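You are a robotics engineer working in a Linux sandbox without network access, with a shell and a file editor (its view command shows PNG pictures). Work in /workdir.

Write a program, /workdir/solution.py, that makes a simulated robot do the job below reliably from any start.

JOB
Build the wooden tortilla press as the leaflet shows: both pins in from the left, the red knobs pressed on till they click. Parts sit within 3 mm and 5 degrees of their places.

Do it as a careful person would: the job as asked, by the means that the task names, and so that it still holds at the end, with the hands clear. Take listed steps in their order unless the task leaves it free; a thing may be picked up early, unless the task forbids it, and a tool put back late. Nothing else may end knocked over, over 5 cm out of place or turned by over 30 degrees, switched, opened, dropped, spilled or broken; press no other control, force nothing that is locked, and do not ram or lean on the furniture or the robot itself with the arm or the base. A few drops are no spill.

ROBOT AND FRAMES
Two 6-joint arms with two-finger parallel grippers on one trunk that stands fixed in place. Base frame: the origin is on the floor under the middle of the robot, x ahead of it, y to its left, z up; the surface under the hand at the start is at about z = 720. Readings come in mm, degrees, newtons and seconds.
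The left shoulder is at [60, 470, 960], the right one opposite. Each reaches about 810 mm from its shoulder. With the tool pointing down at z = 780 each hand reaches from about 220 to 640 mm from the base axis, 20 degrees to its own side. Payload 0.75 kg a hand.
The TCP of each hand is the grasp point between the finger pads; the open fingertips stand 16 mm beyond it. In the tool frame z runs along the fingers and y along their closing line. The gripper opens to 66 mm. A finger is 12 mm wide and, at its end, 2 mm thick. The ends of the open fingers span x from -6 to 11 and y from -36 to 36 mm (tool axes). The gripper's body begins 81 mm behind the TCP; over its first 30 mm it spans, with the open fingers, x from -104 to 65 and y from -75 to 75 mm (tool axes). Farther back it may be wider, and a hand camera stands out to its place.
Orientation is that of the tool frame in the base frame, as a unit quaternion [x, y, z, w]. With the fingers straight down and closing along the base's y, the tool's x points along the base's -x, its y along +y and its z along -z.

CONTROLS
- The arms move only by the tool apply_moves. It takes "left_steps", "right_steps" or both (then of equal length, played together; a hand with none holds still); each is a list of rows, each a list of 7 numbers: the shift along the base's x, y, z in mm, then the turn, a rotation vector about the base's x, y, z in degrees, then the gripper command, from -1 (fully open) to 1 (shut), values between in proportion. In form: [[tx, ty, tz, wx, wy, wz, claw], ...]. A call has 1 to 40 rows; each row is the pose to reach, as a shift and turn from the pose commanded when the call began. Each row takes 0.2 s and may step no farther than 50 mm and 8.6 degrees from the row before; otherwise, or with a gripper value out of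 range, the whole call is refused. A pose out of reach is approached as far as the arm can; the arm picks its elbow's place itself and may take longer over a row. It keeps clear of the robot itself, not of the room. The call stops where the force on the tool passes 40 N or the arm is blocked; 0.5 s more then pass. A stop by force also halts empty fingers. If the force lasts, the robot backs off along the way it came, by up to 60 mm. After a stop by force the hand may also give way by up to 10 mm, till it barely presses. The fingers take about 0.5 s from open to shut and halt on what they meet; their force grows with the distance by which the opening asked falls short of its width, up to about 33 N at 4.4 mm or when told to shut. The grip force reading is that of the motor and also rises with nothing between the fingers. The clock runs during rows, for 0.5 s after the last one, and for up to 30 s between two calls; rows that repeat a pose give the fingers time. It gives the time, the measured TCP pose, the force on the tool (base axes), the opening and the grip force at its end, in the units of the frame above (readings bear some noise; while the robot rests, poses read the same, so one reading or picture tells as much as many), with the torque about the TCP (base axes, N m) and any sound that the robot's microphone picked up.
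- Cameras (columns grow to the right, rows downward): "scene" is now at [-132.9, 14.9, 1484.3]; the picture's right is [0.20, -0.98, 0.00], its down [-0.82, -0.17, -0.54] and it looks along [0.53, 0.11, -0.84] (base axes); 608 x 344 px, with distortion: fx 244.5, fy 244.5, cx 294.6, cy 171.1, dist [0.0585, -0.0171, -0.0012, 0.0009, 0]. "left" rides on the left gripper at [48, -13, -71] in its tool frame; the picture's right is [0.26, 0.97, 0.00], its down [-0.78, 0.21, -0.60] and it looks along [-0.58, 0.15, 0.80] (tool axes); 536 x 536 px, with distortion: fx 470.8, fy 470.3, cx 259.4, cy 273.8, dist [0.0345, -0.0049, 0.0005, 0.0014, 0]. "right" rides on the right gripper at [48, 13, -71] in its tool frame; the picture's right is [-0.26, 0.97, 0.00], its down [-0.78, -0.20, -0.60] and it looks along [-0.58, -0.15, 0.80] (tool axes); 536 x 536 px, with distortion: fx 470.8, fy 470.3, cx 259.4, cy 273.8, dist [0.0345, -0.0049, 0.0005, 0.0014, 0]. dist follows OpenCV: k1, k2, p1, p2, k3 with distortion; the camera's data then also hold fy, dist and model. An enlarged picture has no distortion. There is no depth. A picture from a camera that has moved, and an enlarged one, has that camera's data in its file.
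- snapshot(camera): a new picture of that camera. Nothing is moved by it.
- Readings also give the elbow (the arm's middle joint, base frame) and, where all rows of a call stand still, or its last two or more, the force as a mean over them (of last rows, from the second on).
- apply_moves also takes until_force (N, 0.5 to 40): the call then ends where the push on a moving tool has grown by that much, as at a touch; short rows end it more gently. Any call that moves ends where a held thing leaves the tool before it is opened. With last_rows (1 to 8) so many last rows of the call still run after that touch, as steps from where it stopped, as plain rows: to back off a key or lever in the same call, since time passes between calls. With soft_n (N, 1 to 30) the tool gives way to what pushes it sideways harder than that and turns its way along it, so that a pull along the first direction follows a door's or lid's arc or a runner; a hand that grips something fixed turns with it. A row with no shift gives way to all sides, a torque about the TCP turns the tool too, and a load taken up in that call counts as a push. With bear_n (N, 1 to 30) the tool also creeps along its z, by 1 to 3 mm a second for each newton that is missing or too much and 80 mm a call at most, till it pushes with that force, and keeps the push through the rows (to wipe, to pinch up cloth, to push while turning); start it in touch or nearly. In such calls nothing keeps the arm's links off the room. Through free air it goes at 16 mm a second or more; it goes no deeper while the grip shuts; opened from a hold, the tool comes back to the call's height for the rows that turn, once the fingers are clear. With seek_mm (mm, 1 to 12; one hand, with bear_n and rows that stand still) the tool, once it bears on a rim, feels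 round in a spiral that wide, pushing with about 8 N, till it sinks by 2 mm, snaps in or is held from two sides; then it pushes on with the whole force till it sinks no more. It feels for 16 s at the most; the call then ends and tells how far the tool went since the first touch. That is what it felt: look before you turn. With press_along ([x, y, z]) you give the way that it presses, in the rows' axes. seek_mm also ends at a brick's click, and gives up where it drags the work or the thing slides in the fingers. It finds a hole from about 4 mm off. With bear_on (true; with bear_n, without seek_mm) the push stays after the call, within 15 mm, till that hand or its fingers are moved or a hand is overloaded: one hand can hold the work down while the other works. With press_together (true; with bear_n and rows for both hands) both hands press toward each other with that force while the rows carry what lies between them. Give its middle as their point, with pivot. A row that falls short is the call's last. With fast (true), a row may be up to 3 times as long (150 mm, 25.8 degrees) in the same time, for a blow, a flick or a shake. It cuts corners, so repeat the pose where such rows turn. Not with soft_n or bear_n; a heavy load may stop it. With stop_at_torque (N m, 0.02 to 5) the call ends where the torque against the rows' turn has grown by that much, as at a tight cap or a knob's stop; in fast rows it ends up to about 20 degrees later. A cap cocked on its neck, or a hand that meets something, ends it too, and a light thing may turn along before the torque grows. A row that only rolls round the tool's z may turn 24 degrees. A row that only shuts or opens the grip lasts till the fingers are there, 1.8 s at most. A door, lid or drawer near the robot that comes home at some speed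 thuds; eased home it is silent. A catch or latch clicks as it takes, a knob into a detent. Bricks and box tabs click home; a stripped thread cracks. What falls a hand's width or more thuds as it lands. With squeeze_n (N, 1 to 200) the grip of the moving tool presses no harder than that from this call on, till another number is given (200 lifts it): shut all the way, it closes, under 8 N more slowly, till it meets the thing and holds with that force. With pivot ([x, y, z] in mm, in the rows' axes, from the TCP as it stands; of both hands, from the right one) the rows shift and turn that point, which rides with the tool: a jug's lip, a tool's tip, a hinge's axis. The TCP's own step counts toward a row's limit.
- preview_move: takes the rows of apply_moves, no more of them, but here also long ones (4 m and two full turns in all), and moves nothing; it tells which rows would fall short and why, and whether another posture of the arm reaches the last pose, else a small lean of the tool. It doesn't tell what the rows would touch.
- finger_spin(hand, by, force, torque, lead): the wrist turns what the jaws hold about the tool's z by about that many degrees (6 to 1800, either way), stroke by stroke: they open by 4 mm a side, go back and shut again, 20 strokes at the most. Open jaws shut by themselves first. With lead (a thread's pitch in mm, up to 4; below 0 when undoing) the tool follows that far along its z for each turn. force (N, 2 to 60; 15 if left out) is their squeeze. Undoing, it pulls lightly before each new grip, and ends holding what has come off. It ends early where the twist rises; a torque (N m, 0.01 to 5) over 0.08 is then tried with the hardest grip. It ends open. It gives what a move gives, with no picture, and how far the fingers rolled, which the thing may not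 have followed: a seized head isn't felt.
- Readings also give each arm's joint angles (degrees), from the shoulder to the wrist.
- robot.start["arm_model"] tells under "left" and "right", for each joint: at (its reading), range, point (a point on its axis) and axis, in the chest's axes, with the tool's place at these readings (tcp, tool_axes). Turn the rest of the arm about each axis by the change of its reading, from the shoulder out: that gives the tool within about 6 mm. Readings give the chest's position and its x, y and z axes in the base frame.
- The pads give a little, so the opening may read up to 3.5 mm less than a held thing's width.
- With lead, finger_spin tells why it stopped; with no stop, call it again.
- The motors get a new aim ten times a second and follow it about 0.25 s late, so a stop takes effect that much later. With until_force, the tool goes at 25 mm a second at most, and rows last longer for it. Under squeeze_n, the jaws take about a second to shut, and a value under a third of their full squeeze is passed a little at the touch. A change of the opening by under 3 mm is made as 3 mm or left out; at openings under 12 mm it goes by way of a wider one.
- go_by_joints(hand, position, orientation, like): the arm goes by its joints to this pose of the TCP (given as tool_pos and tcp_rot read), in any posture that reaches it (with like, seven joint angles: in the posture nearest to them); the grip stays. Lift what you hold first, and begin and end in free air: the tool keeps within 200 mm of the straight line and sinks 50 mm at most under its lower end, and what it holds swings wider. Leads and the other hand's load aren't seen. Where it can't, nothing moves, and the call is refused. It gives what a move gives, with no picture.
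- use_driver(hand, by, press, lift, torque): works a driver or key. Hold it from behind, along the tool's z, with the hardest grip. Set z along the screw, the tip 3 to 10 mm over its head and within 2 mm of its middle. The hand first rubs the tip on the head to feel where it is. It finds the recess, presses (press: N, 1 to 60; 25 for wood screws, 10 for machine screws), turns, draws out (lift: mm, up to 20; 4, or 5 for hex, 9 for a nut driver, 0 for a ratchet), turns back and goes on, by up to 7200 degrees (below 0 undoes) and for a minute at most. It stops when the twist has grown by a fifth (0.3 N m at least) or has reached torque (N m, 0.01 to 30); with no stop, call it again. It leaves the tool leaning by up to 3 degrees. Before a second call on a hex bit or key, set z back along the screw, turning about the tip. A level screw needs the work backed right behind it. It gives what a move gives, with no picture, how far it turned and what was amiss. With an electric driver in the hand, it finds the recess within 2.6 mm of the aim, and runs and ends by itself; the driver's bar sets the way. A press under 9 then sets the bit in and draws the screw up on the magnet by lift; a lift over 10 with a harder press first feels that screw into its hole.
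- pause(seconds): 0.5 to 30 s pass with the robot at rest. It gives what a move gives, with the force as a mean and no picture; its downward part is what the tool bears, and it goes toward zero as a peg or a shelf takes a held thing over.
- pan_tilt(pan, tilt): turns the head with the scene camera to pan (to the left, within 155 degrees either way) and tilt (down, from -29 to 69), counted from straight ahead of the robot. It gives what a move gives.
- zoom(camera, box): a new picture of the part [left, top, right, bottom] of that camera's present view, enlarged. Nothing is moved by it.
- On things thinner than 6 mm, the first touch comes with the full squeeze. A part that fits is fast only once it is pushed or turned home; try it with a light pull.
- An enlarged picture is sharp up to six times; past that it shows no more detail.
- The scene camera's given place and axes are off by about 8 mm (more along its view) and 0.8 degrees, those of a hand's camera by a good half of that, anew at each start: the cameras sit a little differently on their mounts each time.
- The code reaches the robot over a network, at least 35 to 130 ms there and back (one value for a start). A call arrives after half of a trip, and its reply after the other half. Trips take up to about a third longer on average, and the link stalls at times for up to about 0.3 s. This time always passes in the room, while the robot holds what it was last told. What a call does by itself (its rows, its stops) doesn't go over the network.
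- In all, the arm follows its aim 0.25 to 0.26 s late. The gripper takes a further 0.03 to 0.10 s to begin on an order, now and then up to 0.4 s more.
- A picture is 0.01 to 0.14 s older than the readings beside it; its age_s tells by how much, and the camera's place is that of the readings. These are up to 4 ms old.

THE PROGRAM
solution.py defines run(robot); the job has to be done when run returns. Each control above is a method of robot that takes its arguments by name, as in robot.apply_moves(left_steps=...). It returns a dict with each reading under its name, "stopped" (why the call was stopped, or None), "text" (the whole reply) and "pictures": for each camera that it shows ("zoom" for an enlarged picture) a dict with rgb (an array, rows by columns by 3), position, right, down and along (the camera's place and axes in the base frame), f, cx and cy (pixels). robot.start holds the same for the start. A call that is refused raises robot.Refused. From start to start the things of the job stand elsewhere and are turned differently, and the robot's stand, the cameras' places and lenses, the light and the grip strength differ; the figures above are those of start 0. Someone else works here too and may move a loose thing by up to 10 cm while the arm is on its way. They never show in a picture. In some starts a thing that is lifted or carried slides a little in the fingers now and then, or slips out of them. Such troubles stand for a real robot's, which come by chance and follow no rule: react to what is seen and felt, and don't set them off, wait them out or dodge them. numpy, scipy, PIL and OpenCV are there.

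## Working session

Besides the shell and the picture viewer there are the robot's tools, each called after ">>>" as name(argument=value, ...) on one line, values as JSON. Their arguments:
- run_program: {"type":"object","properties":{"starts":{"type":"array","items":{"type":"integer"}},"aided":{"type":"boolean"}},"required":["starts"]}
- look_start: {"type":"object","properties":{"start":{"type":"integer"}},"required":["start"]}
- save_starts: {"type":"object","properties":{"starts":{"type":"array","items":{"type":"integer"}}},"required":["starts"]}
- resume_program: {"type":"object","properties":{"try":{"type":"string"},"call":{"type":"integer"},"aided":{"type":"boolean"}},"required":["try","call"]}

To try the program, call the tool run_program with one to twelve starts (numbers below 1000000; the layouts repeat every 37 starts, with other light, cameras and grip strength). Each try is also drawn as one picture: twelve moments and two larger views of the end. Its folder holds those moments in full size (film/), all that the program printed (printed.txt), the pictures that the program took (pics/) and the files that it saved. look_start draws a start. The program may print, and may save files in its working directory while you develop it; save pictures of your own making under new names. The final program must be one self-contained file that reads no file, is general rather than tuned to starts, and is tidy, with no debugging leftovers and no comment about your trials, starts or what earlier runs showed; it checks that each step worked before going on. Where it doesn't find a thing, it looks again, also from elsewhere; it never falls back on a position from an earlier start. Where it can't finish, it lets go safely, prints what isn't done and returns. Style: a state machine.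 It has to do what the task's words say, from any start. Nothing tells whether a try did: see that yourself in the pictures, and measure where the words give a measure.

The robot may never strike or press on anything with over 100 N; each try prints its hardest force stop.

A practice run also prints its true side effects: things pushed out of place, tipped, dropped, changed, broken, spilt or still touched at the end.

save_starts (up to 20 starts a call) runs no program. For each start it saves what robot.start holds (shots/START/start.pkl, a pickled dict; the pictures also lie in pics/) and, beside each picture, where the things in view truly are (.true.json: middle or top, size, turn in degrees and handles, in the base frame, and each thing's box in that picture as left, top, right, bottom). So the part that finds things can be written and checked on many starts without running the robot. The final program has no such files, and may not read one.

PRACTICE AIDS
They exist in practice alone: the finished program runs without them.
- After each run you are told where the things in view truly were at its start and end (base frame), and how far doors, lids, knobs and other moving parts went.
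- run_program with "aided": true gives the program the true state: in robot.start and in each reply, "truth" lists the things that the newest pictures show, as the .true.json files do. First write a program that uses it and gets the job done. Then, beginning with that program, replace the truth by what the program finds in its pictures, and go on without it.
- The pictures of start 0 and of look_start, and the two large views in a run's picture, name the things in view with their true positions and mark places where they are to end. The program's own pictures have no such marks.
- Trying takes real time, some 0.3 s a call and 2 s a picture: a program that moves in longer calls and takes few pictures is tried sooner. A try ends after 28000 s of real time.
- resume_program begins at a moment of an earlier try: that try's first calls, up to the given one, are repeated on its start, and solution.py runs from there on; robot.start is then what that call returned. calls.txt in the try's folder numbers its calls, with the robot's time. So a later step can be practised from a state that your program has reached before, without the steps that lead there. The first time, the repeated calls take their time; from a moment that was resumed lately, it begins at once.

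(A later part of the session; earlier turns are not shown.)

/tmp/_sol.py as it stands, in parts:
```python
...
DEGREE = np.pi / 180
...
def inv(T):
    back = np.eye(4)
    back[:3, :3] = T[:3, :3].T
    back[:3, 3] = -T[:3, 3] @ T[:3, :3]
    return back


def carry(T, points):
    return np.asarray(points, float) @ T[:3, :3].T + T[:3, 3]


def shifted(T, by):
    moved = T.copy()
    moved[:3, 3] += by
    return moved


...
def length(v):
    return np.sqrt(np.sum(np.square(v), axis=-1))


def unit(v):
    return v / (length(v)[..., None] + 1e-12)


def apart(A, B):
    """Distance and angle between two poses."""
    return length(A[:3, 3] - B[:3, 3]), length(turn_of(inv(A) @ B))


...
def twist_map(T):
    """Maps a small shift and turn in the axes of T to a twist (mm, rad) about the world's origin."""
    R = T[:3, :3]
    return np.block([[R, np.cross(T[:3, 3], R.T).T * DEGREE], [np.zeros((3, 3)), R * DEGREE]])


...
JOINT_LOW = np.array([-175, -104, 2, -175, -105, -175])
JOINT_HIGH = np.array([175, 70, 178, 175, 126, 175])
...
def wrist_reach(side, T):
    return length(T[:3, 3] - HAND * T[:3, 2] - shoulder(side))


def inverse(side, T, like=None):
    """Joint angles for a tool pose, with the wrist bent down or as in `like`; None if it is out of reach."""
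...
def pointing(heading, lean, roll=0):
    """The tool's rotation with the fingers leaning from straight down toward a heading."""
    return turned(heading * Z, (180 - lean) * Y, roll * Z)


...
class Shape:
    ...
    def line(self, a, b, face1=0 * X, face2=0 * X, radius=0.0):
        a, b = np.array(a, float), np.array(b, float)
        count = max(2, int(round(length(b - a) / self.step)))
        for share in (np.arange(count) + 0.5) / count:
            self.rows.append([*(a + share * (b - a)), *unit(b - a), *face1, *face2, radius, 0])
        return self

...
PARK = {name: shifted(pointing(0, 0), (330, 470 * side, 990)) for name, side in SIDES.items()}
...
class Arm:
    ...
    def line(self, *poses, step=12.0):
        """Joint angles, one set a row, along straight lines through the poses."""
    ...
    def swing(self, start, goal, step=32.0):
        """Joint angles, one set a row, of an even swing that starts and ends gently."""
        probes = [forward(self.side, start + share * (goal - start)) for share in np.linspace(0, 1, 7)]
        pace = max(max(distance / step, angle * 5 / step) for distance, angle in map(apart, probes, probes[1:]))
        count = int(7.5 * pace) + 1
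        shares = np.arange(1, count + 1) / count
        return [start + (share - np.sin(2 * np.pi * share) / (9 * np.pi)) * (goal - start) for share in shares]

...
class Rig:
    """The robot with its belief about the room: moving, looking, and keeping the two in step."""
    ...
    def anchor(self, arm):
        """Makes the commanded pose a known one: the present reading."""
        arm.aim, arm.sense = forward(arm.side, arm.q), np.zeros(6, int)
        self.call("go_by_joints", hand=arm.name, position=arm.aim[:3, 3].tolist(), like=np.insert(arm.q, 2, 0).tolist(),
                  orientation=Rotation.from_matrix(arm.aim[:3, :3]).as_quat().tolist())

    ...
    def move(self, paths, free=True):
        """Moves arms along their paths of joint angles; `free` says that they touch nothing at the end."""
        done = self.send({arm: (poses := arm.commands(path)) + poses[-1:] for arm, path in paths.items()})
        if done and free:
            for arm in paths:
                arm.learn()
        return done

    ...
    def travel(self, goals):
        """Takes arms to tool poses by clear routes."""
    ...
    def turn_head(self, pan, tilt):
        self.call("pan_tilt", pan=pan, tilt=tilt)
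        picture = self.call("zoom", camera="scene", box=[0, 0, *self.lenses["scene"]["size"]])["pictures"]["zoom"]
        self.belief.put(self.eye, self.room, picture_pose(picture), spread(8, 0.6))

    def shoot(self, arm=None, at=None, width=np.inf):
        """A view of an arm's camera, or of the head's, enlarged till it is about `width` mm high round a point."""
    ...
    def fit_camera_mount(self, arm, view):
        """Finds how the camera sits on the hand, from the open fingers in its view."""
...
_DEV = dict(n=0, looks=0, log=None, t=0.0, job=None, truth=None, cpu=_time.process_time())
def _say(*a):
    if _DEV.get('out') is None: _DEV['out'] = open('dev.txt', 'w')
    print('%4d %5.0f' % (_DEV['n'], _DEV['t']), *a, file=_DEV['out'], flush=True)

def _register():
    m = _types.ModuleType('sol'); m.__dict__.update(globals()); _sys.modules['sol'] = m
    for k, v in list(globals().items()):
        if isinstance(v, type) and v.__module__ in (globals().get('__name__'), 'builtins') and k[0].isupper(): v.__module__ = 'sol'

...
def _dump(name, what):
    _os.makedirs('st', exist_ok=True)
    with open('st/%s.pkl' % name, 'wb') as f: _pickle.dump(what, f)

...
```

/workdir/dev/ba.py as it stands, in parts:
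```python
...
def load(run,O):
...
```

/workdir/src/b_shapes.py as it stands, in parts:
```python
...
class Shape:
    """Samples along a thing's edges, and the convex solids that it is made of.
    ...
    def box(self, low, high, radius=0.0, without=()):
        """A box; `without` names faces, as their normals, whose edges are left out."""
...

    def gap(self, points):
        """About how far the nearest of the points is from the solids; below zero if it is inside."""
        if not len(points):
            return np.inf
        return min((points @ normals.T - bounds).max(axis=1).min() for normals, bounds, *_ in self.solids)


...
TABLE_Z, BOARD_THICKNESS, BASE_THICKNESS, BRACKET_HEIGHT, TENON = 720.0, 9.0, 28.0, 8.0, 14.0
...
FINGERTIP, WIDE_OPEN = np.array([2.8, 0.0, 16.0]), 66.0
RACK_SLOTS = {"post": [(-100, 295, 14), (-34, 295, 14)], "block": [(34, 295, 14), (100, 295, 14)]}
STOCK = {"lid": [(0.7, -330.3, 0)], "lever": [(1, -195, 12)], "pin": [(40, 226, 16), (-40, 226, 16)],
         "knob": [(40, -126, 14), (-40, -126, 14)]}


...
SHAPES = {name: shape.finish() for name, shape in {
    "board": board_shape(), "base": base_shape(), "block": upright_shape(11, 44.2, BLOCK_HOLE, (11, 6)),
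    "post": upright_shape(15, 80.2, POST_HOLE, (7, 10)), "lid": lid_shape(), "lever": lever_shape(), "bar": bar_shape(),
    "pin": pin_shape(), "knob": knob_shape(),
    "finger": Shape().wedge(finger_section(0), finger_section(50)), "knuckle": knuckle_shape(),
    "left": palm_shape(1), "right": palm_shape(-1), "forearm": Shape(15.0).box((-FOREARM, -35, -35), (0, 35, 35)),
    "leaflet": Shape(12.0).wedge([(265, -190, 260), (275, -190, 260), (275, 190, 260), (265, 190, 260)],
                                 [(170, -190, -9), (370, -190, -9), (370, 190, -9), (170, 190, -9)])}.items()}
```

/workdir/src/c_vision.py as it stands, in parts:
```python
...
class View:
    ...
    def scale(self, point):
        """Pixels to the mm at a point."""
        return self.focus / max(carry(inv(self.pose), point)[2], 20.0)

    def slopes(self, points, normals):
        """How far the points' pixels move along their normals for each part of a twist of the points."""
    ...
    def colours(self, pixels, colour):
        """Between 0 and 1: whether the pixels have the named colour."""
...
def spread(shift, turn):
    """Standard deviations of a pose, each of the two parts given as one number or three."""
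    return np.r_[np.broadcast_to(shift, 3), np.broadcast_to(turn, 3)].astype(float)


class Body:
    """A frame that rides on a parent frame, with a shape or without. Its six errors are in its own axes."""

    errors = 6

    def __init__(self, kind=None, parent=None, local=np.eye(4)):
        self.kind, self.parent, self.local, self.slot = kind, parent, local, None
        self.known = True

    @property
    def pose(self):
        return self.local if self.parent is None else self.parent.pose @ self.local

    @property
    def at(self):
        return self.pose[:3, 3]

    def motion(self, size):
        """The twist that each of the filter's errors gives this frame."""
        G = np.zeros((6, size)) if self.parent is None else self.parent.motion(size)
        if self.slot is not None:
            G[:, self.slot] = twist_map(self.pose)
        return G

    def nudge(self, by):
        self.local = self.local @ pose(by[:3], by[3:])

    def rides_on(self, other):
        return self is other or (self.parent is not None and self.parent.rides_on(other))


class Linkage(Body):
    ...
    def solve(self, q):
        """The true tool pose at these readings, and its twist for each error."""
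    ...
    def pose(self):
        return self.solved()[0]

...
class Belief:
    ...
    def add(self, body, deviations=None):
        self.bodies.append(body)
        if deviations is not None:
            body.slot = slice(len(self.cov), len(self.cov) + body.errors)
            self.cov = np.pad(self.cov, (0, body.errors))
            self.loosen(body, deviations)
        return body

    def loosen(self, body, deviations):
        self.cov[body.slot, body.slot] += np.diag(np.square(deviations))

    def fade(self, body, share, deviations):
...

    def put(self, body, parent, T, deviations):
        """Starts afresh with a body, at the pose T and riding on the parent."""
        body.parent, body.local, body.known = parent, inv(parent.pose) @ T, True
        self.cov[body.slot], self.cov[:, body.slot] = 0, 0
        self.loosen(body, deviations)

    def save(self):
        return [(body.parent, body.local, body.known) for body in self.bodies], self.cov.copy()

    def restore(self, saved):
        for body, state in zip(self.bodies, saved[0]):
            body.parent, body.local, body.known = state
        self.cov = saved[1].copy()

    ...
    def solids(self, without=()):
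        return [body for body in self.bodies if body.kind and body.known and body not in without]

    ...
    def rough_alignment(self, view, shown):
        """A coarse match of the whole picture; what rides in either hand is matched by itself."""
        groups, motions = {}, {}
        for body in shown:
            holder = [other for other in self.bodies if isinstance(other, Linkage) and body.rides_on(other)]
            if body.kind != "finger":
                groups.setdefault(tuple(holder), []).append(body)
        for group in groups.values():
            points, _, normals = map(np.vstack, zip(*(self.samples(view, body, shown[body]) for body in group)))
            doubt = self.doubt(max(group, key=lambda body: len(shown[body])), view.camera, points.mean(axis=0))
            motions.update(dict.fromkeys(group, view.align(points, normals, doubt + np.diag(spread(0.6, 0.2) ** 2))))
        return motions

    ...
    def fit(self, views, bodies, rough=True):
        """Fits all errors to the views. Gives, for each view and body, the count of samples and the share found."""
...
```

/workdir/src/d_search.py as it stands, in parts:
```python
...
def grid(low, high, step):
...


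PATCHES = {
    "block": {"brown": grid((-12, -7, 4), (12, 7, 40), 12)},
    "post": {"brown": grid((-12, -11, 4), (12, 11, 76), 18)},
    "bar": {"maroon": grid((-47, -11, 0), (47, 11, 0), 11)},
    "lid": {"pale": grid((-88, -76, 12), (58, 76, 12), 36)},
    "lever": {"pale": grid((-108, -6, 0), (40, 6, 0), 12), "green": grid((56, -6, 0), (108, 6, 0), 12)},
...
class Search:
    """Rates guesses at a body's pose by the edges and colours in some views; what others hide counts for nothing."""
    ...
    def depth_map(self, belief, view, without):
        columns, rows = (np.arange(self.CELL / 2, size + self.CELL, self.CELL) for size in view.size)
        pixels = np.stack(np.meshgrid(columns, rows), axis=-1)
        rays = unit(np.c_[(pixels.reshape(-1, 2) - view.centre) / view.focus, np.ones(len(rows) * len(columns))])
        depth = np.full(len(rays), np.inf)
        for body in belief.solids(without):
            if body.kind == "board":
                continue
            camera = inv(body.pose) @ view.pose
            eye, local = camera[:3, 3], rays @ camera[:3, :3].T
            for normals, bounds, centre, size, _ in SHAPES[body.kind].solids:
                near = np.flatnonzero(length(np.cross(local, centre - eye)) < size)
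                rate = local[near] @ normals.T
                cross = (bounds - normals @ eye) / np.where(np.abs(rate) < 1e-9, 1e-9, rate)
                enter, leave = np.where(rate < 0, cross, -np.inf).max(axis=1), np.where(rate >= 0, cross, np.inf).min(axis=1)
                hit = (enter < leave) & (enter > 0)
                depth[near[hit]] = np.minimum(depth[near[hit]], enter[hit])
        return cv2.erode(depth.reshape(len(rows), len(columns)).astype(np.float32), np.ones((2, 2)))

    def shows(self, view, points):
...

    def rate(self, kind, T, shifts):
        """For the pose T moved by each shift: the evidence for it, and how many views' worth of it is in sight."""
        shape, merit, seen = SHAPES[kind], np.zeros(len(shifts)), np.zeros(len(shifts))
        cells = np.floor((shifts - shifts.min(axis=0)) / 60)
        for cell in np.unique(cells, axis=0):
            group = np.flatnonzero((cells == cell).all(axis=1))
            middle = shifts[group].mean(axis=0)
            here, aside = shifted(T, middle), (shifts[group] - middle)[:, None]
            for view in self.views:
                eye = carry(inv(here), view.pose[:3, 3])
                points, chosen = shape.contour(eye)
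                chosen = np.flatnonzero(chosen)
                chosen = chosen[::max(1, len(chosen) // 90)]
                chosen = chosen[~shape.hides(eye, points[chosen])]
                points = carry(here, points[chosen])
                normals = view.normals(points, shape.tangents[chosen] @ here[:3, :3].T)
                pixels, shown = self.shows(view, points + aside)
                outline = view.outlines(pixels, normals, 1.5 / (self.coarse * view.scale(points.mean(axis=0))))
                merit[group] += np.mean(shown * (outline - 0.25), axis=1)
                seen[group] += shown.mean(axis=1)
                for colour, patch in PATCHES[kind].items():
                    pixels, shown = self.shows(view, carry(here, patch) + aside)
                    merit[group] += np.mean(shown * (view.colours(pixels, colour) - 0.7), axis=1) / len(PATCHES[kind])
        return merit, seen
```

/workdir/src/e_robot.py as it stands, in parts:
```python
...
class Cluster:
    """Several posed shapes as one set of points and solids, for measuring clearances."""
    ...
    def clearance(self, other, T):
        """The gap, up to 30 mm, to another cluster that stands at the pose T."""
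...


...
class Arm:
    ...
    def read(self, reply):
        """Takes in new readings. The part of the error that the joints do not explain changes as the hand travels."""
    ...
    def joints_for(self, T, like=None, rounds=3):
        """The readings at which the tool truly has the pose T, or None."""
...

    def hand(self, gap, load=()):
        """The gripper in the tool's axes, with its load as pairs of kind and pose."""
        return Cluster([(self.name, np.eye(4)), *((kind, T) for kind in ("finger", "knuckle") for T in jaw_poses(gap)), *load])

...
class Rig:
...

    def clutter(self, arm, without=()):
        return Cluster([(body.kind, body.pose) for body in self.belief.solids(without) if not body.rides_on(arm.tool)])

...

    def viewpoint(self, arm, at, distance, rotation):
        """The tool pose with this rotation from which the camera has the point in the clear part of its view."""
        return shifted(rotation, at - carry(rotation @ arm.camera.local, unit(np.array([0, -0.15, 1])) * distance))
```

```bash
cd /workdir; cat dev/sol.py dev/relook.py dev/x1.py dev/build.sh
```

```text
"loads the sections of the solution as one module"
import glob,sys,json,cv2,pickle,os,time
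_src=''.join(open(f).read() for f in sorted(glob.glob('/workdir/src/[a-y]_*.py')))
if 'class Job' not in _src: _src+='\nclass Job: pass\n'
_dev=open('/workdir/src/z_dev.py').read();_src+=_dev[:_dev.index('_call = Rig.call')]+_dev[_dev.index('def _overlay'):_dev.index('def _montage')]
open('/tmp/_sol.py','w').write(_src)
exec(compile(_src,'/tmp/_sol.py','exec'),globals())
np.set_printoptions(precision=2,suppress=True,linewidth=170)
overlay=_overlay
def load_pic(f):
    j=json.load(open(f[:-4]+'.json'));im=cv2.imread(f)[:,:,::-1].copy()
    if 'dist' in j: im=cv2.undistort(im,np.array([[j['f'],0,j['cx']],[0,j.get('fy',j['f']),j['cy']],[0,0,1]]),np.array(j['dist'],float),None,np.array([[j['f'],0,j['cx']],[0,j['f'],j['cy']],[0,0,1]]))
    j['rgb']=im;return j
def save(f,ims,cols=None):
    if not isinstance(ims,list): ims=[ims]
    cols=cols or len(ims);h=max(i.shape[0] for i in ims);w=max(i.shape[1] for i in ims)
    M=np.zeros((h*((len(ims)+cols-1)//cols),w*cols,3),np.uint8)
    for k,i in enumerate(ims): M[k//cols*h:k//cols*h+i.shape[0],k%cols*w:k%cols*w+i.shape[1]]=i
    cv2.imwrite(f,M[:,:,::-1])
def dots(im,uv,c=(0,0,255)):
    for u in uv: cv2.circle(im,(int(round(u[0]*16)),int(round(u[1]*16))),12,c,-1,cv2.LINE_AA,4)
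def rundir(n): return glob.glob('/workdir/runs/%03d_*'%int(n))[0]
def state(n,tag): return pickle.load(open(sorted(glob.glob(rundir(n)+'/st/*%s.pkl'%tag))[0],'rb'))
def log(n): return [json.loads(l) for l in open(rundir(n)+'/log.jsonl')]
from sol import *
ims=[]
for tag in sys.argv[2:]:
    job,views,bodies,a,k,truth=state(sys.argv[1],'_%03d'%int(tag));t=time.time();before=[arm.pose for arm in job.rig.arms]
    r=job.rig.look(views,bodies,*a,**k);print(tag,' '.join('%s %.2f'%(b.kind,x) for b,x in r.items()),[np.round(apart(T,arm.pose),1) for T,arm in zip(before,job.rig.arms)],'%.1f s'%(time.time()-t))
    ims+=[overlay(job.rig.belief,v,[b for b in bodies if b.known]) for v in views]
save('/workdir/m.png',ims,min(3,len(ims)))

class Job:
    def __init__(self, robot):
        self.rig = rig = Rig(robot); b = rig.belief
        self.board = b.add(Body("board", rig.room, pose((560, -15, 729))), spread((45, 45, 3), (0.2, 0.2, 2)))
        self.base = b.add(Body("base", self.board, pose(28 * Z)), spread((0.8, 0.8, 0.1), (0.05, 0.05, 0.4)))
        self.leaflet = b.add(Body("leaflet", self.board))
        self.parts = [b.add(Body(kind, self.board, pose(at)), spread((0.7, 0.7, 0.2), 0.4)) for kind, places in STOCK.items() for at in places]

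def run(robot):
    _register()
    job = _DEV['job'] = Job(robot); rig = job.rig
    for arm in rig.arms: rig.anchor(arm)
    rig.move({arm: arm.swing(arm.q, inverse(arm.side, PARK[arm.name])) for arm in rig.arms})
    rig.turn_head(0, 52)
    fixed = [job.board, job.base] + [p for p in job.parts if p.kind != 'pin']
    v = rig.shoot(None, job.board.at, 650)
    rig.look([v], fixed)
    O = lambda *p: carry(job.board.pose, p)
    views = [rig.shoot(None, O(20, y, 20), 330) for y in (330, -230)]
    rig.look(views, fixed)
    _say('board', job.board.at)
    plan = [((O(-10, 100, 10), 330, pointing(-25, 8)), (O(-10, -130, 10), 330, pointing(25, 8))),
            ((O(-40, 300, 20), 340, pointing(-15, 0)), (O(0, -300, 20), 330, pointing(10, 0, 40))),
            ((O(90, 300, 20), 320, pointing(-30, 30, 150)), (O(0, -190, 20), 300, pointing(40, 30, -150))),
            ((O(40, 440, 10), 330, pointing(0, 25, 140)), (O(-60, -60, 20), 240, pointing(60, 20, -40)))]
    ok = {arm: False for arm in rig.arms}
    for step in plan:
        goals = {arm: rig.viewpoint(arm, *s) for arm, s in zip(rig.arms, step)}
        for arm, T in list(goals.items()):
            if arm.joints_for(T) is None: _say('no reach', arm.name, T[:3, 3], wrist_reach(arm.side, T)); del goals[arm]
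        rig.travel(goals)
        for arm, T in goals.items():
            _say(arm.name, 'err', np.array(apart(arm.pose, T)), T[:3, 3], arm.q)
            v = rig.shoot(arm)
            if not ok[arm]: ok[arm] = rig.fit_camera_mount(arm, v); _say('mount', ok[arm], arm.camera.local[:3, 3])
            rig.look([v], fixed + arm.fingers * ok[arm])
            views.append(v)
    _dump('survey', (job, views, _DEV['truth']))
    if robot.start['left_tool_pos'][0] == 392.4:
        rng = np.random.default_rng(0)
        for arm, c in ((rig.left, (445, 40, 860)), (rig.right, (300, -60, 860))):
            if arm is rig.right: rig.travel({rig.left: PARK['left']})
            T = shifted(pointing(-20 * arm.side, 22), c); rig.travel({arm: T})
            for k in range(14):
                T2 = shifted(T, rng.normal(size=3) * (1.5 if k % 2 else 6)) @ pose(turn=rng.normal(size=3) * .7); T = T2; e = []
                for i in range(3):
                    rig.move({arm: arm.line(T)}); e.append('%.2f/%.2f' % apart(arm.pose, T))
                _say('servo', *e, arm.lead.round(2).tolist())
    print(open('dev.txt').read()[-300:])
#!/bin/bash
# build.sh extra.py : sections + harness + an experiment
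cd /workdir; cat src/[a-y]_*.py src/z_dev.py "$@" > solution.py; python3 -m py_compile solution.py && wc -l solution.py
```

```bash
cd /workdir/dev; sed -i "s/if 'class Job' not in _src/if '\\\\nclass Job' not in _src/" sol.py; grep -n "class Job" sol.py; python3 relook.py 9 1 3 4; ls ../runs ../runs/009*/st ../shots/1 ../shots/1/pics
```

```text
4:if '\nclass Job' not in _src: _src+='\nclass Job: pass\n'
1 board 0.93 base 1.00 lid 0.96 lever 0.86 knob 0.86 knob 0.91 [array([0., 0.]), array([0., 0.])] 0.5 s
3 board 0.90 base 1.00 finger 0.97 finger 0.98 [array([14.3,  3.3]), array([0., 0.])] 0.7 s
4 board 0.87 base 0.99 lid 0.99 lever 0.86 knob 0.63 knob 0.82 finger 0.95 finger 0.98 [array([10.1,  0.4]), array([8.8, 1.9])] 0.8 s
../runs:
002_start1
003_start1
004_start1
005_start1
006_start12
007_start2
008_start1
009_start1

../runs/009_start1/st:
look0006_001.pkl
look0008_002.pkl
look0010_003.pkl
look0011_004.pkl
look0013_005.pkl
look0014_006.pkl

../shots/1:
pics
start.pkl

../shots/1/pics:
000_left.json
000_left.png
000_left.true.json
000_right.json
000_right.png
000_right.true.json
000_scene.json
000_scene.png
000_scene.true.json
```

View /workdir/start0/pics/000_scene.png

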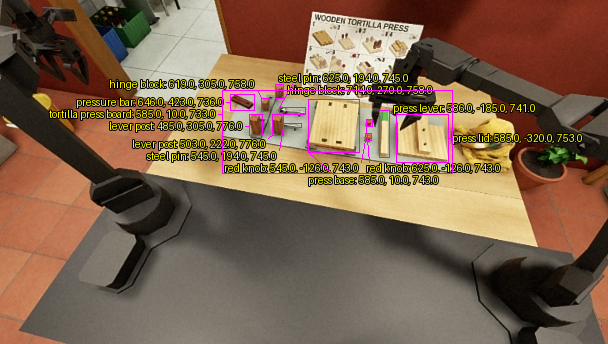

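View /workdir/m.png

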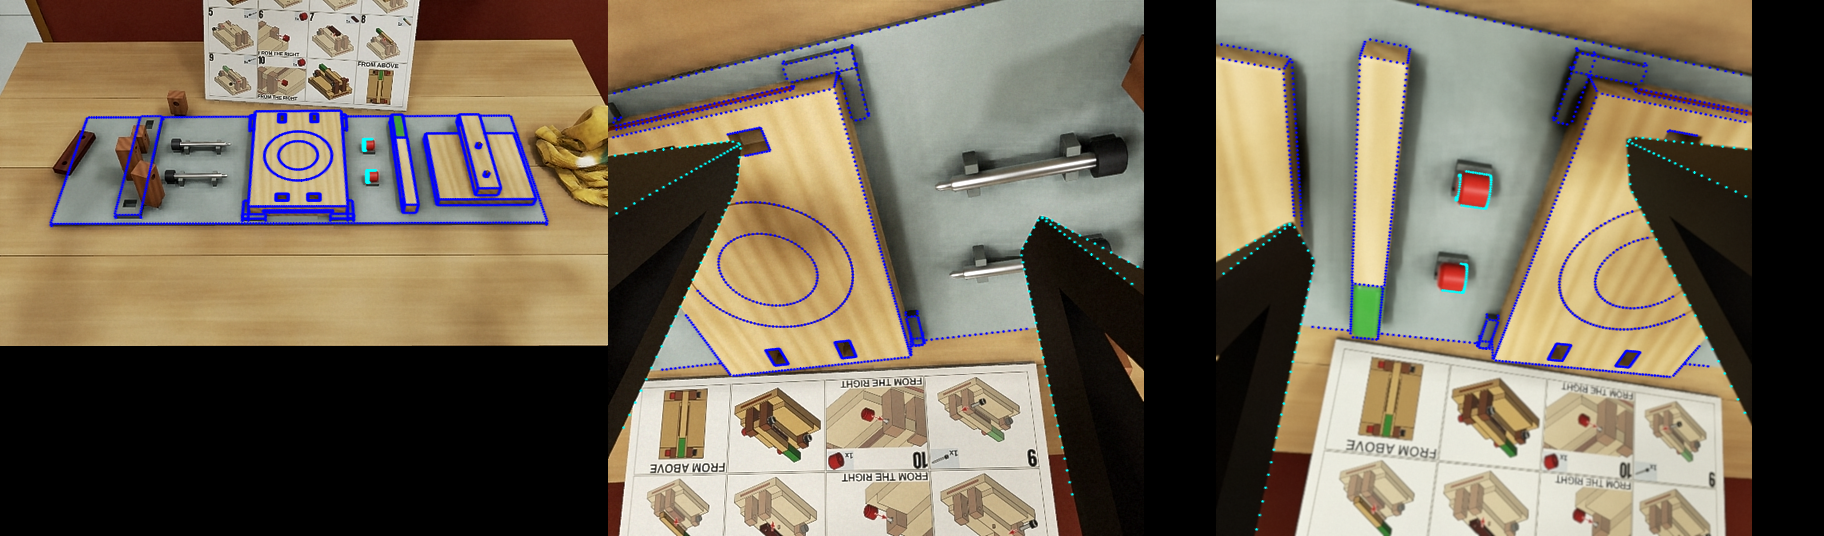

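```bash
cd /workdir; python3 - <<'E'
import cv2,numpy as np
ims=[cv2.imread(f'shots/{s}/pics/000_scene.png')[20:260,130:608] for s in (2,3,4,5,7,9,11,13,14,16,17,19)]
M=np.vstack([np.hstack(ims[i:i+3]) for i in range(0,12,3)])
cv2.imwrite('m.png',M)
E
python3 - <<'E'
import json
for s in range(20):
    t=json.load(open(f'/workdir/shots/{s}/pics/000_scene.true.json'))
    L=t if isinstance(t,list) else t.get('things',t)
    if s==0: print(L[0])
    print(s,[(x['name'][:7],*[int(v) for v in (x.get('middle') or x.get('top'))],int(x.get('turn',0))) for x in L if any(k in x['name'] for k in ('block','post','bar','board'))])
E
```

```text
{'name': 'hinge block', 'centre': [714.0, 270.0, 758.0], 'size': [22.0, 32.0, 58.0], 'yaw': 37.0, 'tilt': 0, 'foot_top_z': [729.0, 787.0], 'box': [275, 84, 283, 98]}Traceback (most recent call last):
  File "<stdin>", line 6, in <module>
TypeError: 'NoneType' object is not iterable
```

View /workdir/m.png

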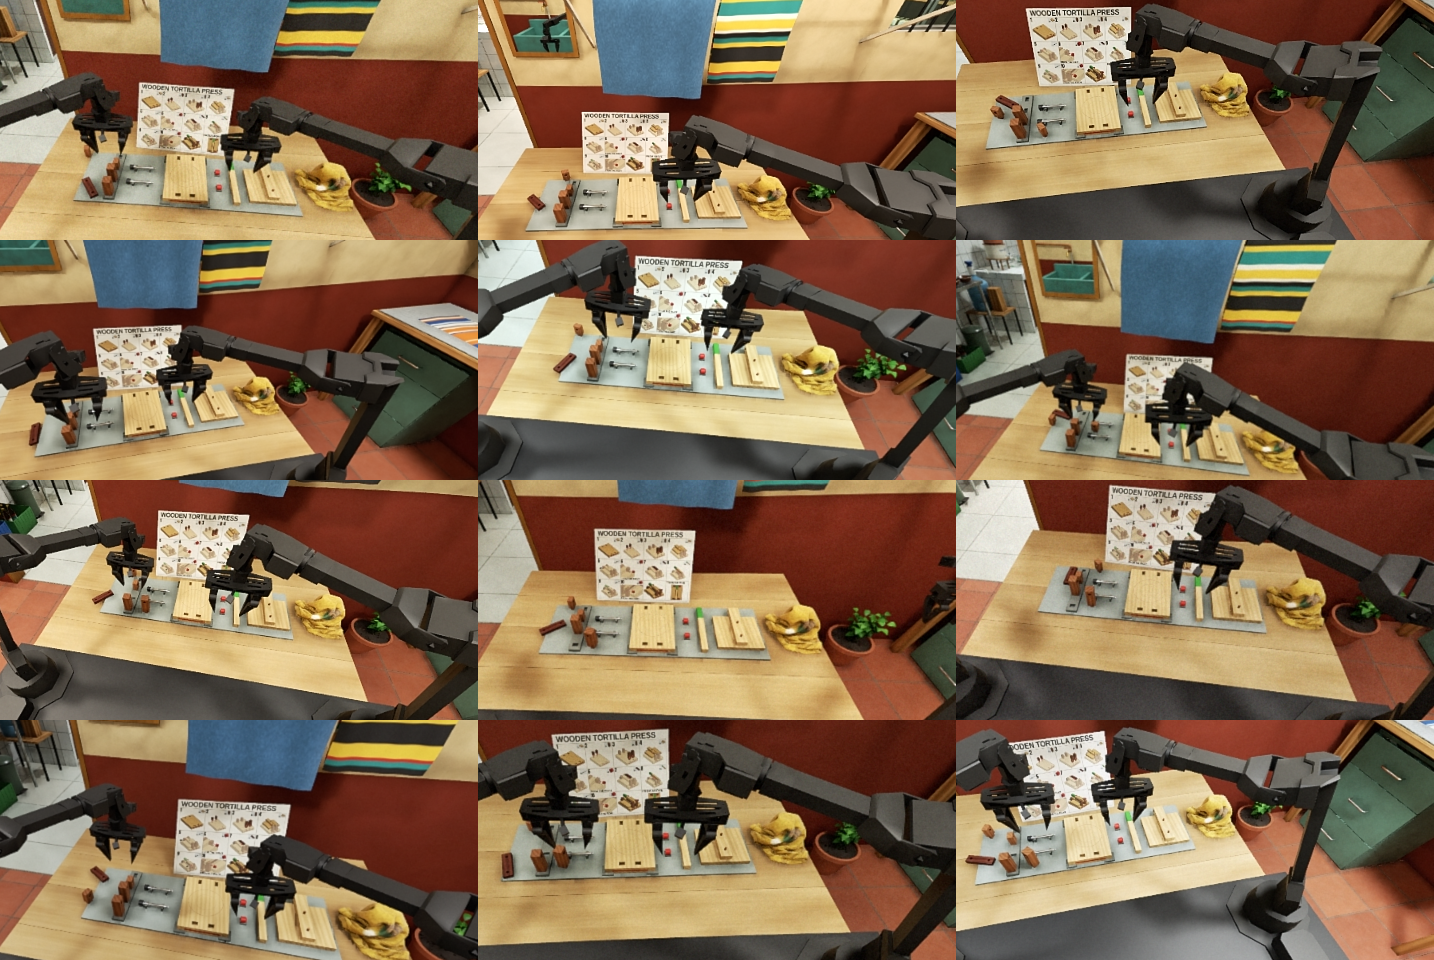

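```bash
cd /workdir; python3 - <<'E'
import re
def sub(f,a,b,n=1):
    s=open(f).read(); assert s.count(a)>=1,(f,a); open(f,'w').write(s.replace(a,b) if n==0 else s.replace(a,b,n))
f='src/b_shapes.py'
sub(f,'''    def gap(self, points):''','''    def cast(self, origins, rays):
        """How far along each ray the first solid begins."""
        origins, rays = np.broadcast_arrays(origins, rays)
        depth = np.full(len(rays), np.inf)
        for normals, bounds, centre, size, _ in self.solids:
            near = np.flatnonzero(length(np.cross(rays, centre - origins)) < size)
            rate = rays[near] @ normals.T
            rate[np.abs(rate) < 1e-9] = 1e-9
            cross = (bounds - origins[near] @ normals.T) / rate
            enter, leave = np.where(rate < 0, cross, -np.inf).max(axis=1), np.where(rate > 0, cross, np.inf).min(axis=1)
            hit = (enter < leave) & (enter > 0)
            depth[near[hit]] = np.minimum(depth[near[hit]], enter[hit])
        return depth

    def gap(self, points):''')
sub(f,'''        return self

    def contour''','''        self.middle = (self.skin.min(axis=0) + self.skin.max(axis=0)) / 2
        self.size = length(self.skin - self.middle).max()
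        return self

    def contour''')
sub(f,'''RACK_SLOTS = {"post": [(-100, 295, 14), (-34, 295, 14)], "block": [(34, 295, 14), (100, 295, 14)]}
STOCK = {"lid": [(0.7, -330.3, 0)], "lever": [(1, -195, 12)], "pin": [(40, 226, 16), (-40, 226, 16)],
         "knob": [(40, -126, 14), (-40, -126, 14)]}
''','''STOCK = {"lid": [(0.7, -330.3, 0)], "lever": [(1, -195, 12)], "knob": [(40, -126, 14), (-40, -126, 14)],
         "post": [(-100, 295, 14), (-34, 295, 14)], "block": [(34, 295, 14), (100, 295, 14)],
         "pin": [(40, 226, 16), (-40, 226, 16)], "bar": []}
''')
f='src/c_vision.py'
sub(f,'''    def loosen(self, body, deviations):
        self.cov[body.slot, body.slot] += np.diag(np.square(deviations))
''','''    def loosen(self, body, deviations, frame=None):
        """Adds to the doubt about a body, in its own axes or in those of a frame."""
        root = np.diag(deviations) if frame is None else np.linalg.solve(twist_map(body.pose), twist_map(frame) * deviations)
        self.cov[body.slot, body.slot] += root @ root.T
''')
sub(f,'''    def put(self, body, parent, T, deviations):''','''    def put(self, body, parent, T, deviations, frame=None):''')
sub(f,'''        self.cov[body.slot], self.cov[:, body.slot] = 0, 0
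        self.loosen(body, deviations)''','''        self.cov[body.slot], self.cov[:, body.slot] = 0, 0
        self.loosen(body, deviations, frame)''')
sub(f,'''    def rides_on(self, other):''','''    @property
    def middle(self):
        return carry(self.pose, SHAPES[self.kind].middle)

    @property
    def root(self):
        return self if self.parent is None else self.parent.root

    def rides_on(self, other):''')
sub(f,'''            holder = [other for other in self.bodies if isinstance(other, Linkage) and body.rides_on(other)]
            if body.kind != "finger":
                groups.setdefault(tuple(holder), []).append(body)''','''            if body.kind != "finger":
                groups.setdefault(body.root, []).append(body)''')
f='src/d_search.py'
s=open(f).read()
a=s.index('        for body in belief.solids(without):');b=s.index('        return cv2.erode')
s=s[:a]+'''        for body in belief.solids(without):
            if body.kind != "board":
                camera = inv(body.pose) @ view.pose
                depth = np.minimum(depth, SHAPES[body.kind].cast(camera[:3, 3], rays @ camera[:3, :3].T))
'''+s[b:]
s=s.replace('''    def rate(self, kind, T, shifts):''','''    def tinted(self, kind, points):
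        """Which points could lie inside a thing of this kind, by their colour in the views that show them."""
        support, doubt = np.zeros(len(points)), np.zeros(len(points))
        for view in self.views:
            pixels, shown = self.shows(view, points)
            match = np.max([view.colours(pixels + aside, colour) for colour in PATCHES[kind] for aside in grid((-4, -4), (4, 4), 4)], axis=0)
            support, doubt = support + shown * match, doubt + shown * (1 - match)
        return (support > 0.5) & (doubt < 0.5 * support)

    def rate(self, kind, T, shifts):''')
open(f,'w').write(s)
f='src/e_robot.py'
sub(f,'''    def hand(self, gap, load=()):''','''    def strain(self, T):
        """How awkward a tool pose is: near full stretch, near a straight wrist or near a joint's limit."""
        q = self.joints_for(T, rounds=2) if T[2, 2] < 0 and wrist_reach(self.side, T) < 615 else None
        if q is None or q[2] < 31 or q[4] < 14:
            return np.inf
        margins = np.minimum(q - JOINT_LOW, JOINT_HIGH - q)
        if margins.min() < 7:
            return np.inf
        return np.sum(np.clip([(66 - q[2]) / 15, (40 - q[4]) / 15, *(25 - margins) / 12], 0, None) ** 2) + (q[3] / 120) ** 2 + (q[5] / 150) ** 2

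    def hand(self, gap, load=()):''')
s=open(f).read()
a=s.index('    def viewpoint(')
s=s[:a]+'''    def vantage(self, arm, at, sight, distance, keep_off=()):
        """A free and easy tool pose from which the camera has a point in the clear part of its view, about along `sight`.

        `keep_off` lists further pairs of kind and pose to stay clear of.
        """
        axis, options = unit(np.array([0, -0.15, 1])), []
        for heading, lean, roll in itertools.product(range(0, 360, 30), (10, 25, 40), range(0, 360, 30)):
            rotation = pointing(heading, lean, roll)
            camera = rotation @ arm.camera.local
            miss = np.arccos(np.clip(camera[:3, :3] @ axis @ unit(np.array(sight, float)), -1, 1)) / DEGREE
            if miss < 40:
                T = shifted(rotation, at - carry(camera, axis * distance))
                options.append((arm.strain(T) + (miss / 12) ** 2 + apart(T, arm.pose)[1] / 90, T))
        hand, clutter = arm.hand(max(arm.gap, arm.opening)), self.clutter(arm, more=keep_off)
        for cost, T in sorted(options, key=lambda option: option[0]):
            if cost < np.inf and clutter.clearance(hand, T) > 29:
                return T
        return None
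'''
s=s.replace('''    def clutter(self, arm, without=()):
        return Cluster([(body.kind, body.pose) for body in self.belief.solids(without) if not body.rides_on(arm.tool)])''','''    def clutter(self, arm, without=(), more=()):
        return Cluster([*((body.kind, body.pose) for body in self.belief.solids(without) if not body.rides_on(arm.tool)), *more])''')
open(f,'w').write(s)
E
cat > src/f_bench.py <<'E'

# ------------------------------------------------------------------------------------------------ the things on the table

def turns_about(axis, count):
    return [pose(turn=axis * 360 * k / count) for k in range(count)]


# The rotations that leave a part looking the same, and the directions in a part that can point up when it rests.
SYMMETRIES = {"block": turns_about(Z, 2), "post": turns_about(Z, 2), "lid": [pose()], "lever": turns_about(X, 2), "base": [pose()],
              "bar": [A @ B for A in turns_about(Z, 2) for B in turns_about(X, 2)], "pin": turns_about(Y, 24), "knob": turns_about(Y, 24)}
UPWARD = {"block": [Z, X, Y, -Z], "post": [Z, X, Y, -Z], "lid": [Z], "lever": [Z, Y], "bar": [Z, Y], "base": [Z],
          "pin": [unit(Z + Y / 14), -Y], "knob": [Z, Y, -Y]}


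def resting_poses(kind, up, step):
    """A part at rest on z = 0 with its middle over the origin, in all headings that look different."""
    shape, axis = SHAPES[kind], np.cross(up, Z)
    T = pose(turn=(unit(axis) if axis.any() else X) * np.arccos(up[2]) / DEGREE)
    T[:3, 3] = -np.r_[carry(T, shape.middle)[:2], carry(T, shape.skin)[:, 2].min()]
    period = 360 / sum(np.allclose(carry(S, up), up) for S in SYMMETRIES[kind])
    return [pose(turn=heading * Z) @ T for heading in np.linspace(0, period, int(np.ceil(period / step)), endpoint=False)]


def mismatch(kind, A, B):
    """The distance between the middles of a part at two poses, and the least angle between them."""
    middle = SHAPES[kind].middle
    angles = [np.arccos(np.clip((np.trace((inv(A) @ B @ S)[:3, :3]) - 1) / 2, -1, 1)) for S in SYMMETRIES[kind]]
    if kind in ("pin", "knob"):
        angles = [np.arccos(np.clip(A[:3, 1] @ B[:3, 1], -1, 1))]
    return length(carry(A, middle) - carry(B, middle)), min(angles) / DEGREE


class Bench:
    """The board, the base and the loose parts, and the search for them."""

    def __init__(self, rig):
        self.belief = belief = rig.belief
        self.room = rig.room
        self.board = belief.add(Body("board", rig.room, pose((560, 0, TABLE_Z + BOARD_THICKNESS))), spread((45, 45, 3), (0.2, 0.2, 2)))
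        self.base = belief.add(Body("base", self.board, pose(BASE_THICKNESS * Z)), spread((0.8, 0.8, 0.1), (0.05, 0.05, 0.4)))
        self.scenery = [belief.add(Body(kind, self.board)) for kind in ("leaflet", "heap")]
        self.parts = [belief.add(Body(kind, self.board), spread(1, 1)) for kind, places in STOCK.items() for _ in places or [None]]
        for part in self.parts:
            part.known = False

    @property
    def things(self):
        return [body for body in (self.board, self.base, *self.parts) if body.known]

    def floors(self, spots):
        """The points over these spots on which a thing could rest."""
        origins, depth = np.c_[spots, np.full(len(spots), TABLE_Z + 200)], np.full(len(spots), 205.0)
        for body in self.things:
            if body.root is self.room:
                back = inv(body.pose)
                depth = np.minimum(depth, SHAPES[body.kind].cast(carry(back, origins), -back[:3, 2]))
        return origins - np.outer(depth, Z)

    def guesses(self, kind, search, centre, radius):
        """Poses for a part, the best first: its places on the board, and all ways of resting near a point."""
        step, found = 1.6 * search.coarse, []
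        for place in STOCK.get(kind, ()):
            T = self.board.pose @ pose(place)
            found.append((search.rate(kind, T, np.zeros((1, 3)))[0][0] + 0.15, T))
        spots = self.floors(grid(centre[:2] - radius, centre[:2] + radius, step))
        for up in UPWARD[kind]:
            poses = resting_poses(kind, up, step / SHAPES[kind].size / DEGREE)
            inner = list(PATCHES[kind].values())[0].mean(axis=0)
            for T in poses:
                if T is poses[0] or length(inner - SHAPES[kind].middle) > 12:
                    shifts = spots[search.tinted(kind, spots + carry(T, inner))]
                if len(shifts):
                    merit = search.rate(kind, T, shifts)[0]
                    found += [(merit[i], shifted(T, shifts[i])) for i in np.argsort(-merit)[:4]]
        return [T for merit, T in sorted(found, key=lambda guess: -guess[0]) if merit > 0.05]

    def find(self, part, views, centre, radius):
        """Searches the views for a part that is not known at present, and tells whether it was found."""
        kind, shape, belief = part.kind, SHAPES[part.kind], self.belief
        coarse = max(3.0, shape.size / 14)
        search, judge = Search(belief, views, (), coarse), Search(belief, views, (), 1.2)
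        others = [body for body in self.things if body is not self.board]
        saved, tried, best = belief.save(), [], (0.0, None)

        def overlaps(T):
            core = carry(T, (shape.skin + shape.middle) / 2)
            return any(SHAPES[other.kind].gap(carry(inv(other.pose), core)) < 0 for other in others)

        for T in self.guesses(kind, search, centre, radius):
            if len(tried) == 7:
                break
            if overlaps(T) or any(distance < 3 * coarse and angle < 25 for distance, angle in (mismatch(kind, T, other) for other in tried)):
                continue
            tried.append(T)
            belief.put(part, self.board, T, spread((coarse, coarse, 2), (3, 3, 6)), pose(carry(T, shape.middle)))
            found = belief.fit(views, [part])
            merit, seen = (value[0] for value in judge.rate(kind, part.pose, np.zeros((1, 3))))
            share = np.average([share for _, share in found.values()], weights=[count for count, _ in found.values()]) if found else 0
            merit += (share - 0.6) * seen
            if merit > best[0] and seen > 0.4 and merit > 0.3 * seen and not overlaps(part.pose):
                best = (merit, belief.save())
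            belief.restore(saved)
        if best[1]:
            belief.restore(best[1])
        for view in views:
            view.pose = view.camera.pose
        return part.known
E
python3 - <<'E'
f='/workdir/src/b_shapes.py';s=open(f).read()
s=s.replace('''    "leaflet": Shape(12.0)''','''    "heap": Shape(15.0).box((-110, -680, -9), (110, -450, 70)),
    "leaflet": Shape(12.0)''')
open(f,'w').write(s)
E
python3 - <<'E'
import json
for s in range(20):
    L=json.load(open(f'/workdir/shots/{s}/pics/000_scene.true.json'))
    L=L if isinstance(L,list) else L['things']
    if s==1: print([(x['name'],x['centre'],x['size']) for x in L if not any(k in x['name'] for k in ('block','post','bar','board','pin','knob'))])
    b=[x for x in L if 'board' in x['name']][0]['centre']
    print(s,b[:2],[(x['name'].split()[-1],*[int(v) for v in x['centre']],int(x['yaw']),int(x['tilt'])) for x in L if any(k in x['name'] for k in ('block','post','bar')) and abs(x['centre'][1]-b[1]-295)+abs(x['yaw']%90)>1.5])
E
```

```text
0 [585.0, 10.0] [('block', 714, 270, 758, 37, 0), ('post', 503, 222, 776, -96, 0), ('bar', 646, 423, 736, -21, 0)]
[('press lid', [586.0, -320.0, 753.0], [170.0, 195.0, 48.0]), ('press lever', [586.0, -185.0, 741.0], [24.0, 230.0, 24.0]), ('press base', [585.0, 10.0, 743.0], [170.0, 240.0, 28.0])]
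1 [585.0, 10.0] [('block', 732, 252, 749, -5, 0), ('post', 492, 264, 776, 70, 0), ('bar', 614, 436, 736, -104, 0)]
2 [535.0, -40.0] [('block', 649, 407, 749, -74, 0), ('bar', 459, 342, 736, 126, 0)]Traceback (most recent call last):
  File "<stdin>", line 6, in <module>
IndexError: list index out of range
```

```bash
cd /workdir; python3 - <<'E'
import json,pickle
for s in range(20):
    L=json.load(open(f'/workdir/shots/{s}/pics/000_scene.true.json'))
    L=L if isinstance(L,list) else L['things']
    b=[x for x in L if 'base' in x['name']]; b=b[0]['centre'] if b else [0,0]
    st=pickle.load(open(f'shots/{s}/start.pkl','rb'))
    print(s,b[:2],int(min(st['left_tool_pos'][2],st['right_tool_pos'][2])),[(x['name'].split()[-1],*[int(v) for v in x['centre']],int(x['yaw']),int(x['tilt'])) for x in L if any(k in x['name'] for k in ('block','post','bar')) and abs(x['centre'][1]-b[1]-295)+abs(x['yaw']%90)>1.5])
E
cat > dev/x1.py <<'E'

class Job:
    def __init__(self, robot):
        self.rig = Rig(robot)
        self.bench = Bench(self.rig)

    def look(self, arms, at, width, fingers=False):
        rig = self.rig
        views = [rig.shoot(None, at, width)] + [rig.shoot(arm) for arm in arms]
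        return views, rig.look(views, self.bench.things + [f for arm in arms for f in arm.fingers if fingers])

def run(robot):
    _register()
    job = _DEV['job'] = Job(robot); rig, bench = job.rig, job.bench
    for arm in rig.arms: rig.anchor(arm)
    rig.move({arm: arm.swing(arm.q, inverse(arm.side, PARK[arm.name])) for arm in rig.arms})
    rig.turn_head(0, 52)
    job.look([], bench.board.at, 650)
    O = lambda *p: carry(bench.board.pose, p)
    rig.travel({rig.left: rig.vantage(rig.left, O(-20, 150, 10), (.5, -.4, -1), 360), rig.right: rig.vantage(rig.right, O(-20, -170, 10), (.5, .4, -1), 360)})
    views = [rig.shoot(None, O(0, -230, 10), 330)]
    for arm in rig.arms:
        views.append(rig.shoot(arm)); _say('mount', rig.fit_camera_mount(arm, views[-1]), arm.camera.local[:3, 3])
    rig.look(views, bench.things + rig.left.fingers + rig.right.fingers)
    _dump('find0', (job, views, _DEV['truth']))
    for k, (at, sight) in enumerate(((O(0, 300, 20), (.45, -.35, -1)), (O(60, 400, 20), (.6, -.2, -1)))):
        rig.travel({rig.left: rig.vantage(rig.left, at, sight, 380)})
        views, shares = job.look([rig.left], O(20, 340, 20), 350, True)
        _dump('find%d' % (k + 1), (job, views, _DEV['truth']))
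    if robot.start['left_tool_pos'][0] == 392.4:
        rig.travel({rig.right: rig.vantage(rig.right, O(-40, -136, 10), (.3, .5, -.6), 170)}); rig.shoot(rig.right); rig.shoot(rig.right, O(-40, -136, 10), 80)
        rig.travel({rig.right: rig.vantage(rig.right, O(-40, -136, 10), (1, 0, -.5), 190)}); rig.shoot(rig.right, O(-40, -136, 10), 80)
        rig.travel({rig.right: PARK['right']})
        rng = np.random.default_rng(0)
        for arm, c in ((rig.left, (445, 40, 860)), (rig.right, (300, -60, 860))):
            if arm is rig.right: rig.travel({rig.left: PARK['left']})
            T = shifted(pointing(-20 * arm.side, 22), c); rig.travel({arm: T})
            for k in range(14):
                T2 = shifted(T, rng.normal(size=3) * (1.5 if k % 2 else 6)) @ pose(turn=rng.normal(size=3) * .7); T = T2; e = []
                for i in range(3):
                    rig.move({arm: arm.line(T)}); e.append('%.2f/%.2f' % apart(arm.pose, T))
                _say('servo', *e, arm.lead.round(2).tolist())
E
dev/build.sh dev/x1.py
```

```text
0 [585.0, 10.0] 972 [('block', 714, 270, 758, 37, 0), ('post', 503, 222, 776, -96, 0), ('bar', 646, 423, 736, -21, 0)]
1 [585.0, 10.0] 977 [('block', 732, 252, 749, -5, 0), ('post', 492, 264, 776, 70, 0), ('bar', 614, 436, 736, -104, 0)]
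2 [535.0, -40.0] 994 [('block', 649, 407, 749, -74, 0), ('bar', 459, 342, 736, 126, 0)]
3 [535.0, 10.0] 971 [('block', 668, 347, 758, -157, 0), ('bar', 532, 444, 735, -42, 10)]
4 [585.0, 10.0] 1021 [('block', 599, 404, 758, 162, 0), ('block', 487, 223, 758, 122, 0), ('bar', 679, 388, 736, 142, 0)]
5 [535.0, -40.0] 1030 [('block', 724, 368, 731, 38, 90), ('bar', 506, 409, 732, -82, 12)]
6 [535.0, 10.0] 999 [('block', 497, 414, 758, 156, 0), ('post', 435, 246, 776, 0, 0), ('bar', 589, 418, 736, -130, 0)]
7 [535.0, -40.0] 986 [('block', 660, 365, 758, -16, 0), ('bar', 488, 385, 736, 64, 0)]
8 [585.0, 10.0] 1006 [('block', 731, 300, 749, 24, 0), ('post', 485, 223, 776, 137, 0), ('bar', 698, 377, 736, 57, 0)]
9 [585.0, 10.0] 1042 [('block', 599, 434, 758, -93, 0), ('block', 584, 223, 758, -7, 0), ('bar', 667, 415, 736, 163, 0)]
10 [585.0, -40.0] 1041 [('block', 713, 319, 758, 78, 0), ('bar', 647, 382, 736, 14, 0)]
11 [585.0, 10.0] 974 [('block', 718, 349, 758, -137, 0), ('post', 490, 223, 776, 5, 0), ('bar', 540, 455, 734, 43, 8)]
12 [535.0, -40.0] 984 [('block', 589, 453, 731, -103, 90), ('bar', 462, 342, 736, 63, 0)]
13 [0, 0] 978 [('block', 698, 364, 758, 85, 0), ('block', 619, 305, 758, -90, 0), ('post', 551, 305, 776, -90, 0), ('post', 486, 237, 776, -15, 0), ('bar', 575, 418, 736, -144, 0)]
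14 [585.0, 10.0] 1009 [('block', 704, 239, 758, 135, 0), ('post', 505, 230, 776, 8, 0), ('bar', 656, 358, 736, 87, 0)]
15 [535.0, -40.0] 1030 [('block', 485, 455, 731, -89, 90), ('bar', 582, 388, 736, 15, 0)]
16 [535.0, 10.0] 973 [('block', 474, 437, 758, -107, 0), ('bar', 618, 454, 734, 142, 8)]
17 [585.0, 10.0] 1032 [('block', 677, 370, 758, 67, 0), ('post', 500, 236, 776, 75, 0), ('bar', 508, 428, 736, 106, 0)]
18 [535.0, -40.0] 1037 [('block', 583, 446, 731, 63, 90), ('bar', 479, 391, 736, 10, 10)]
19 [535.0, 10.0] 1020 [('block', 629, 400, 758, 68, 0), ('post', 443, 224, 776, -47, 0), ('bar', 505, 428, 736, 162, 0)]
1359 solution.py
```

>>> run_program(starts=[1], aided=true)

```text
start 1: the program ran to its end; ended at 146 s after 109 calls; force stops 0; side effects: none; picture: runs/010_start1/film.png
truly, at the start (base frame, mm): hinge block middle [732.0, 252.0, 749.0], turned -5.0 degrees; hinge block middle [619.0, 305.0, 758.0], turned -90.0 degrees; lever post middle [551.0, 305.0, 776.0], turned -90.0 degrees; lever post middle [492.0, 264.0, 776.0], turned 70.0 degrees; press lid middle [586.0, -320.0, 753.0], turned -90.0 degrees; pressure bar middle [614.0, 436.0, 736.0], turned -104.0 degrees; press lever middle [586.0, -185.0, 741.0], turned -90.0 degrees; steel pin middle [625.0, 194.0, 745.0], turned -2.0 degrees; steel pin middle [545.0, 194.0, 745.0], turned -2.0 degrees; red knob middle [625.0, -125.0, 743.0], turned -94.0 degrees; red knob middle [545.0, -125.0, 743.0], turned -93.0 degrees; press base middle [585.0, 10.0, 743.0], turned -90.0 degrees; tortilla press board middle [585.0, 10.0, 733.0], turned -90.0 degrees
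truly, at the end (base frame, mm): hinge block middle [732.0, 252.0, 749.0], turned -5.0 degrees; hinge block middle [619.0, 305.0, 758.0], turned -90.0 degrees; lever post middle [551.0, 305.0, 776.0], turned -90.0 degrees; lever post middle [492.0, 264.0, 776.0], turned 70.0 degrees; press lid middle [586.0, -320.0, 753.0], turned -90.0 degrees; pressure bar middle [614.0, 436.0, 736.0], turned -104.0 degrees; press lever middle [598.0, -157.0, 741.0], turned -91.0 degrees; steel pin middle [625.0, 194.0, 745.0], turned 0.0 degrees; steel pin middle [545.0, 194.0, 745.0], turned 0.0 degrees; red knob middle [625.0, -125.0, 743.0], turned -90.0 degrees; red knob middle [545.0, -125.0, 743.0], turned -90.0 degrees; press base middle [585.0, 10.0, 743.0], turned -90.0 degrees; tortilla press board middle [585.0, 10.0, 733.0], turned -90.0 degrees
```

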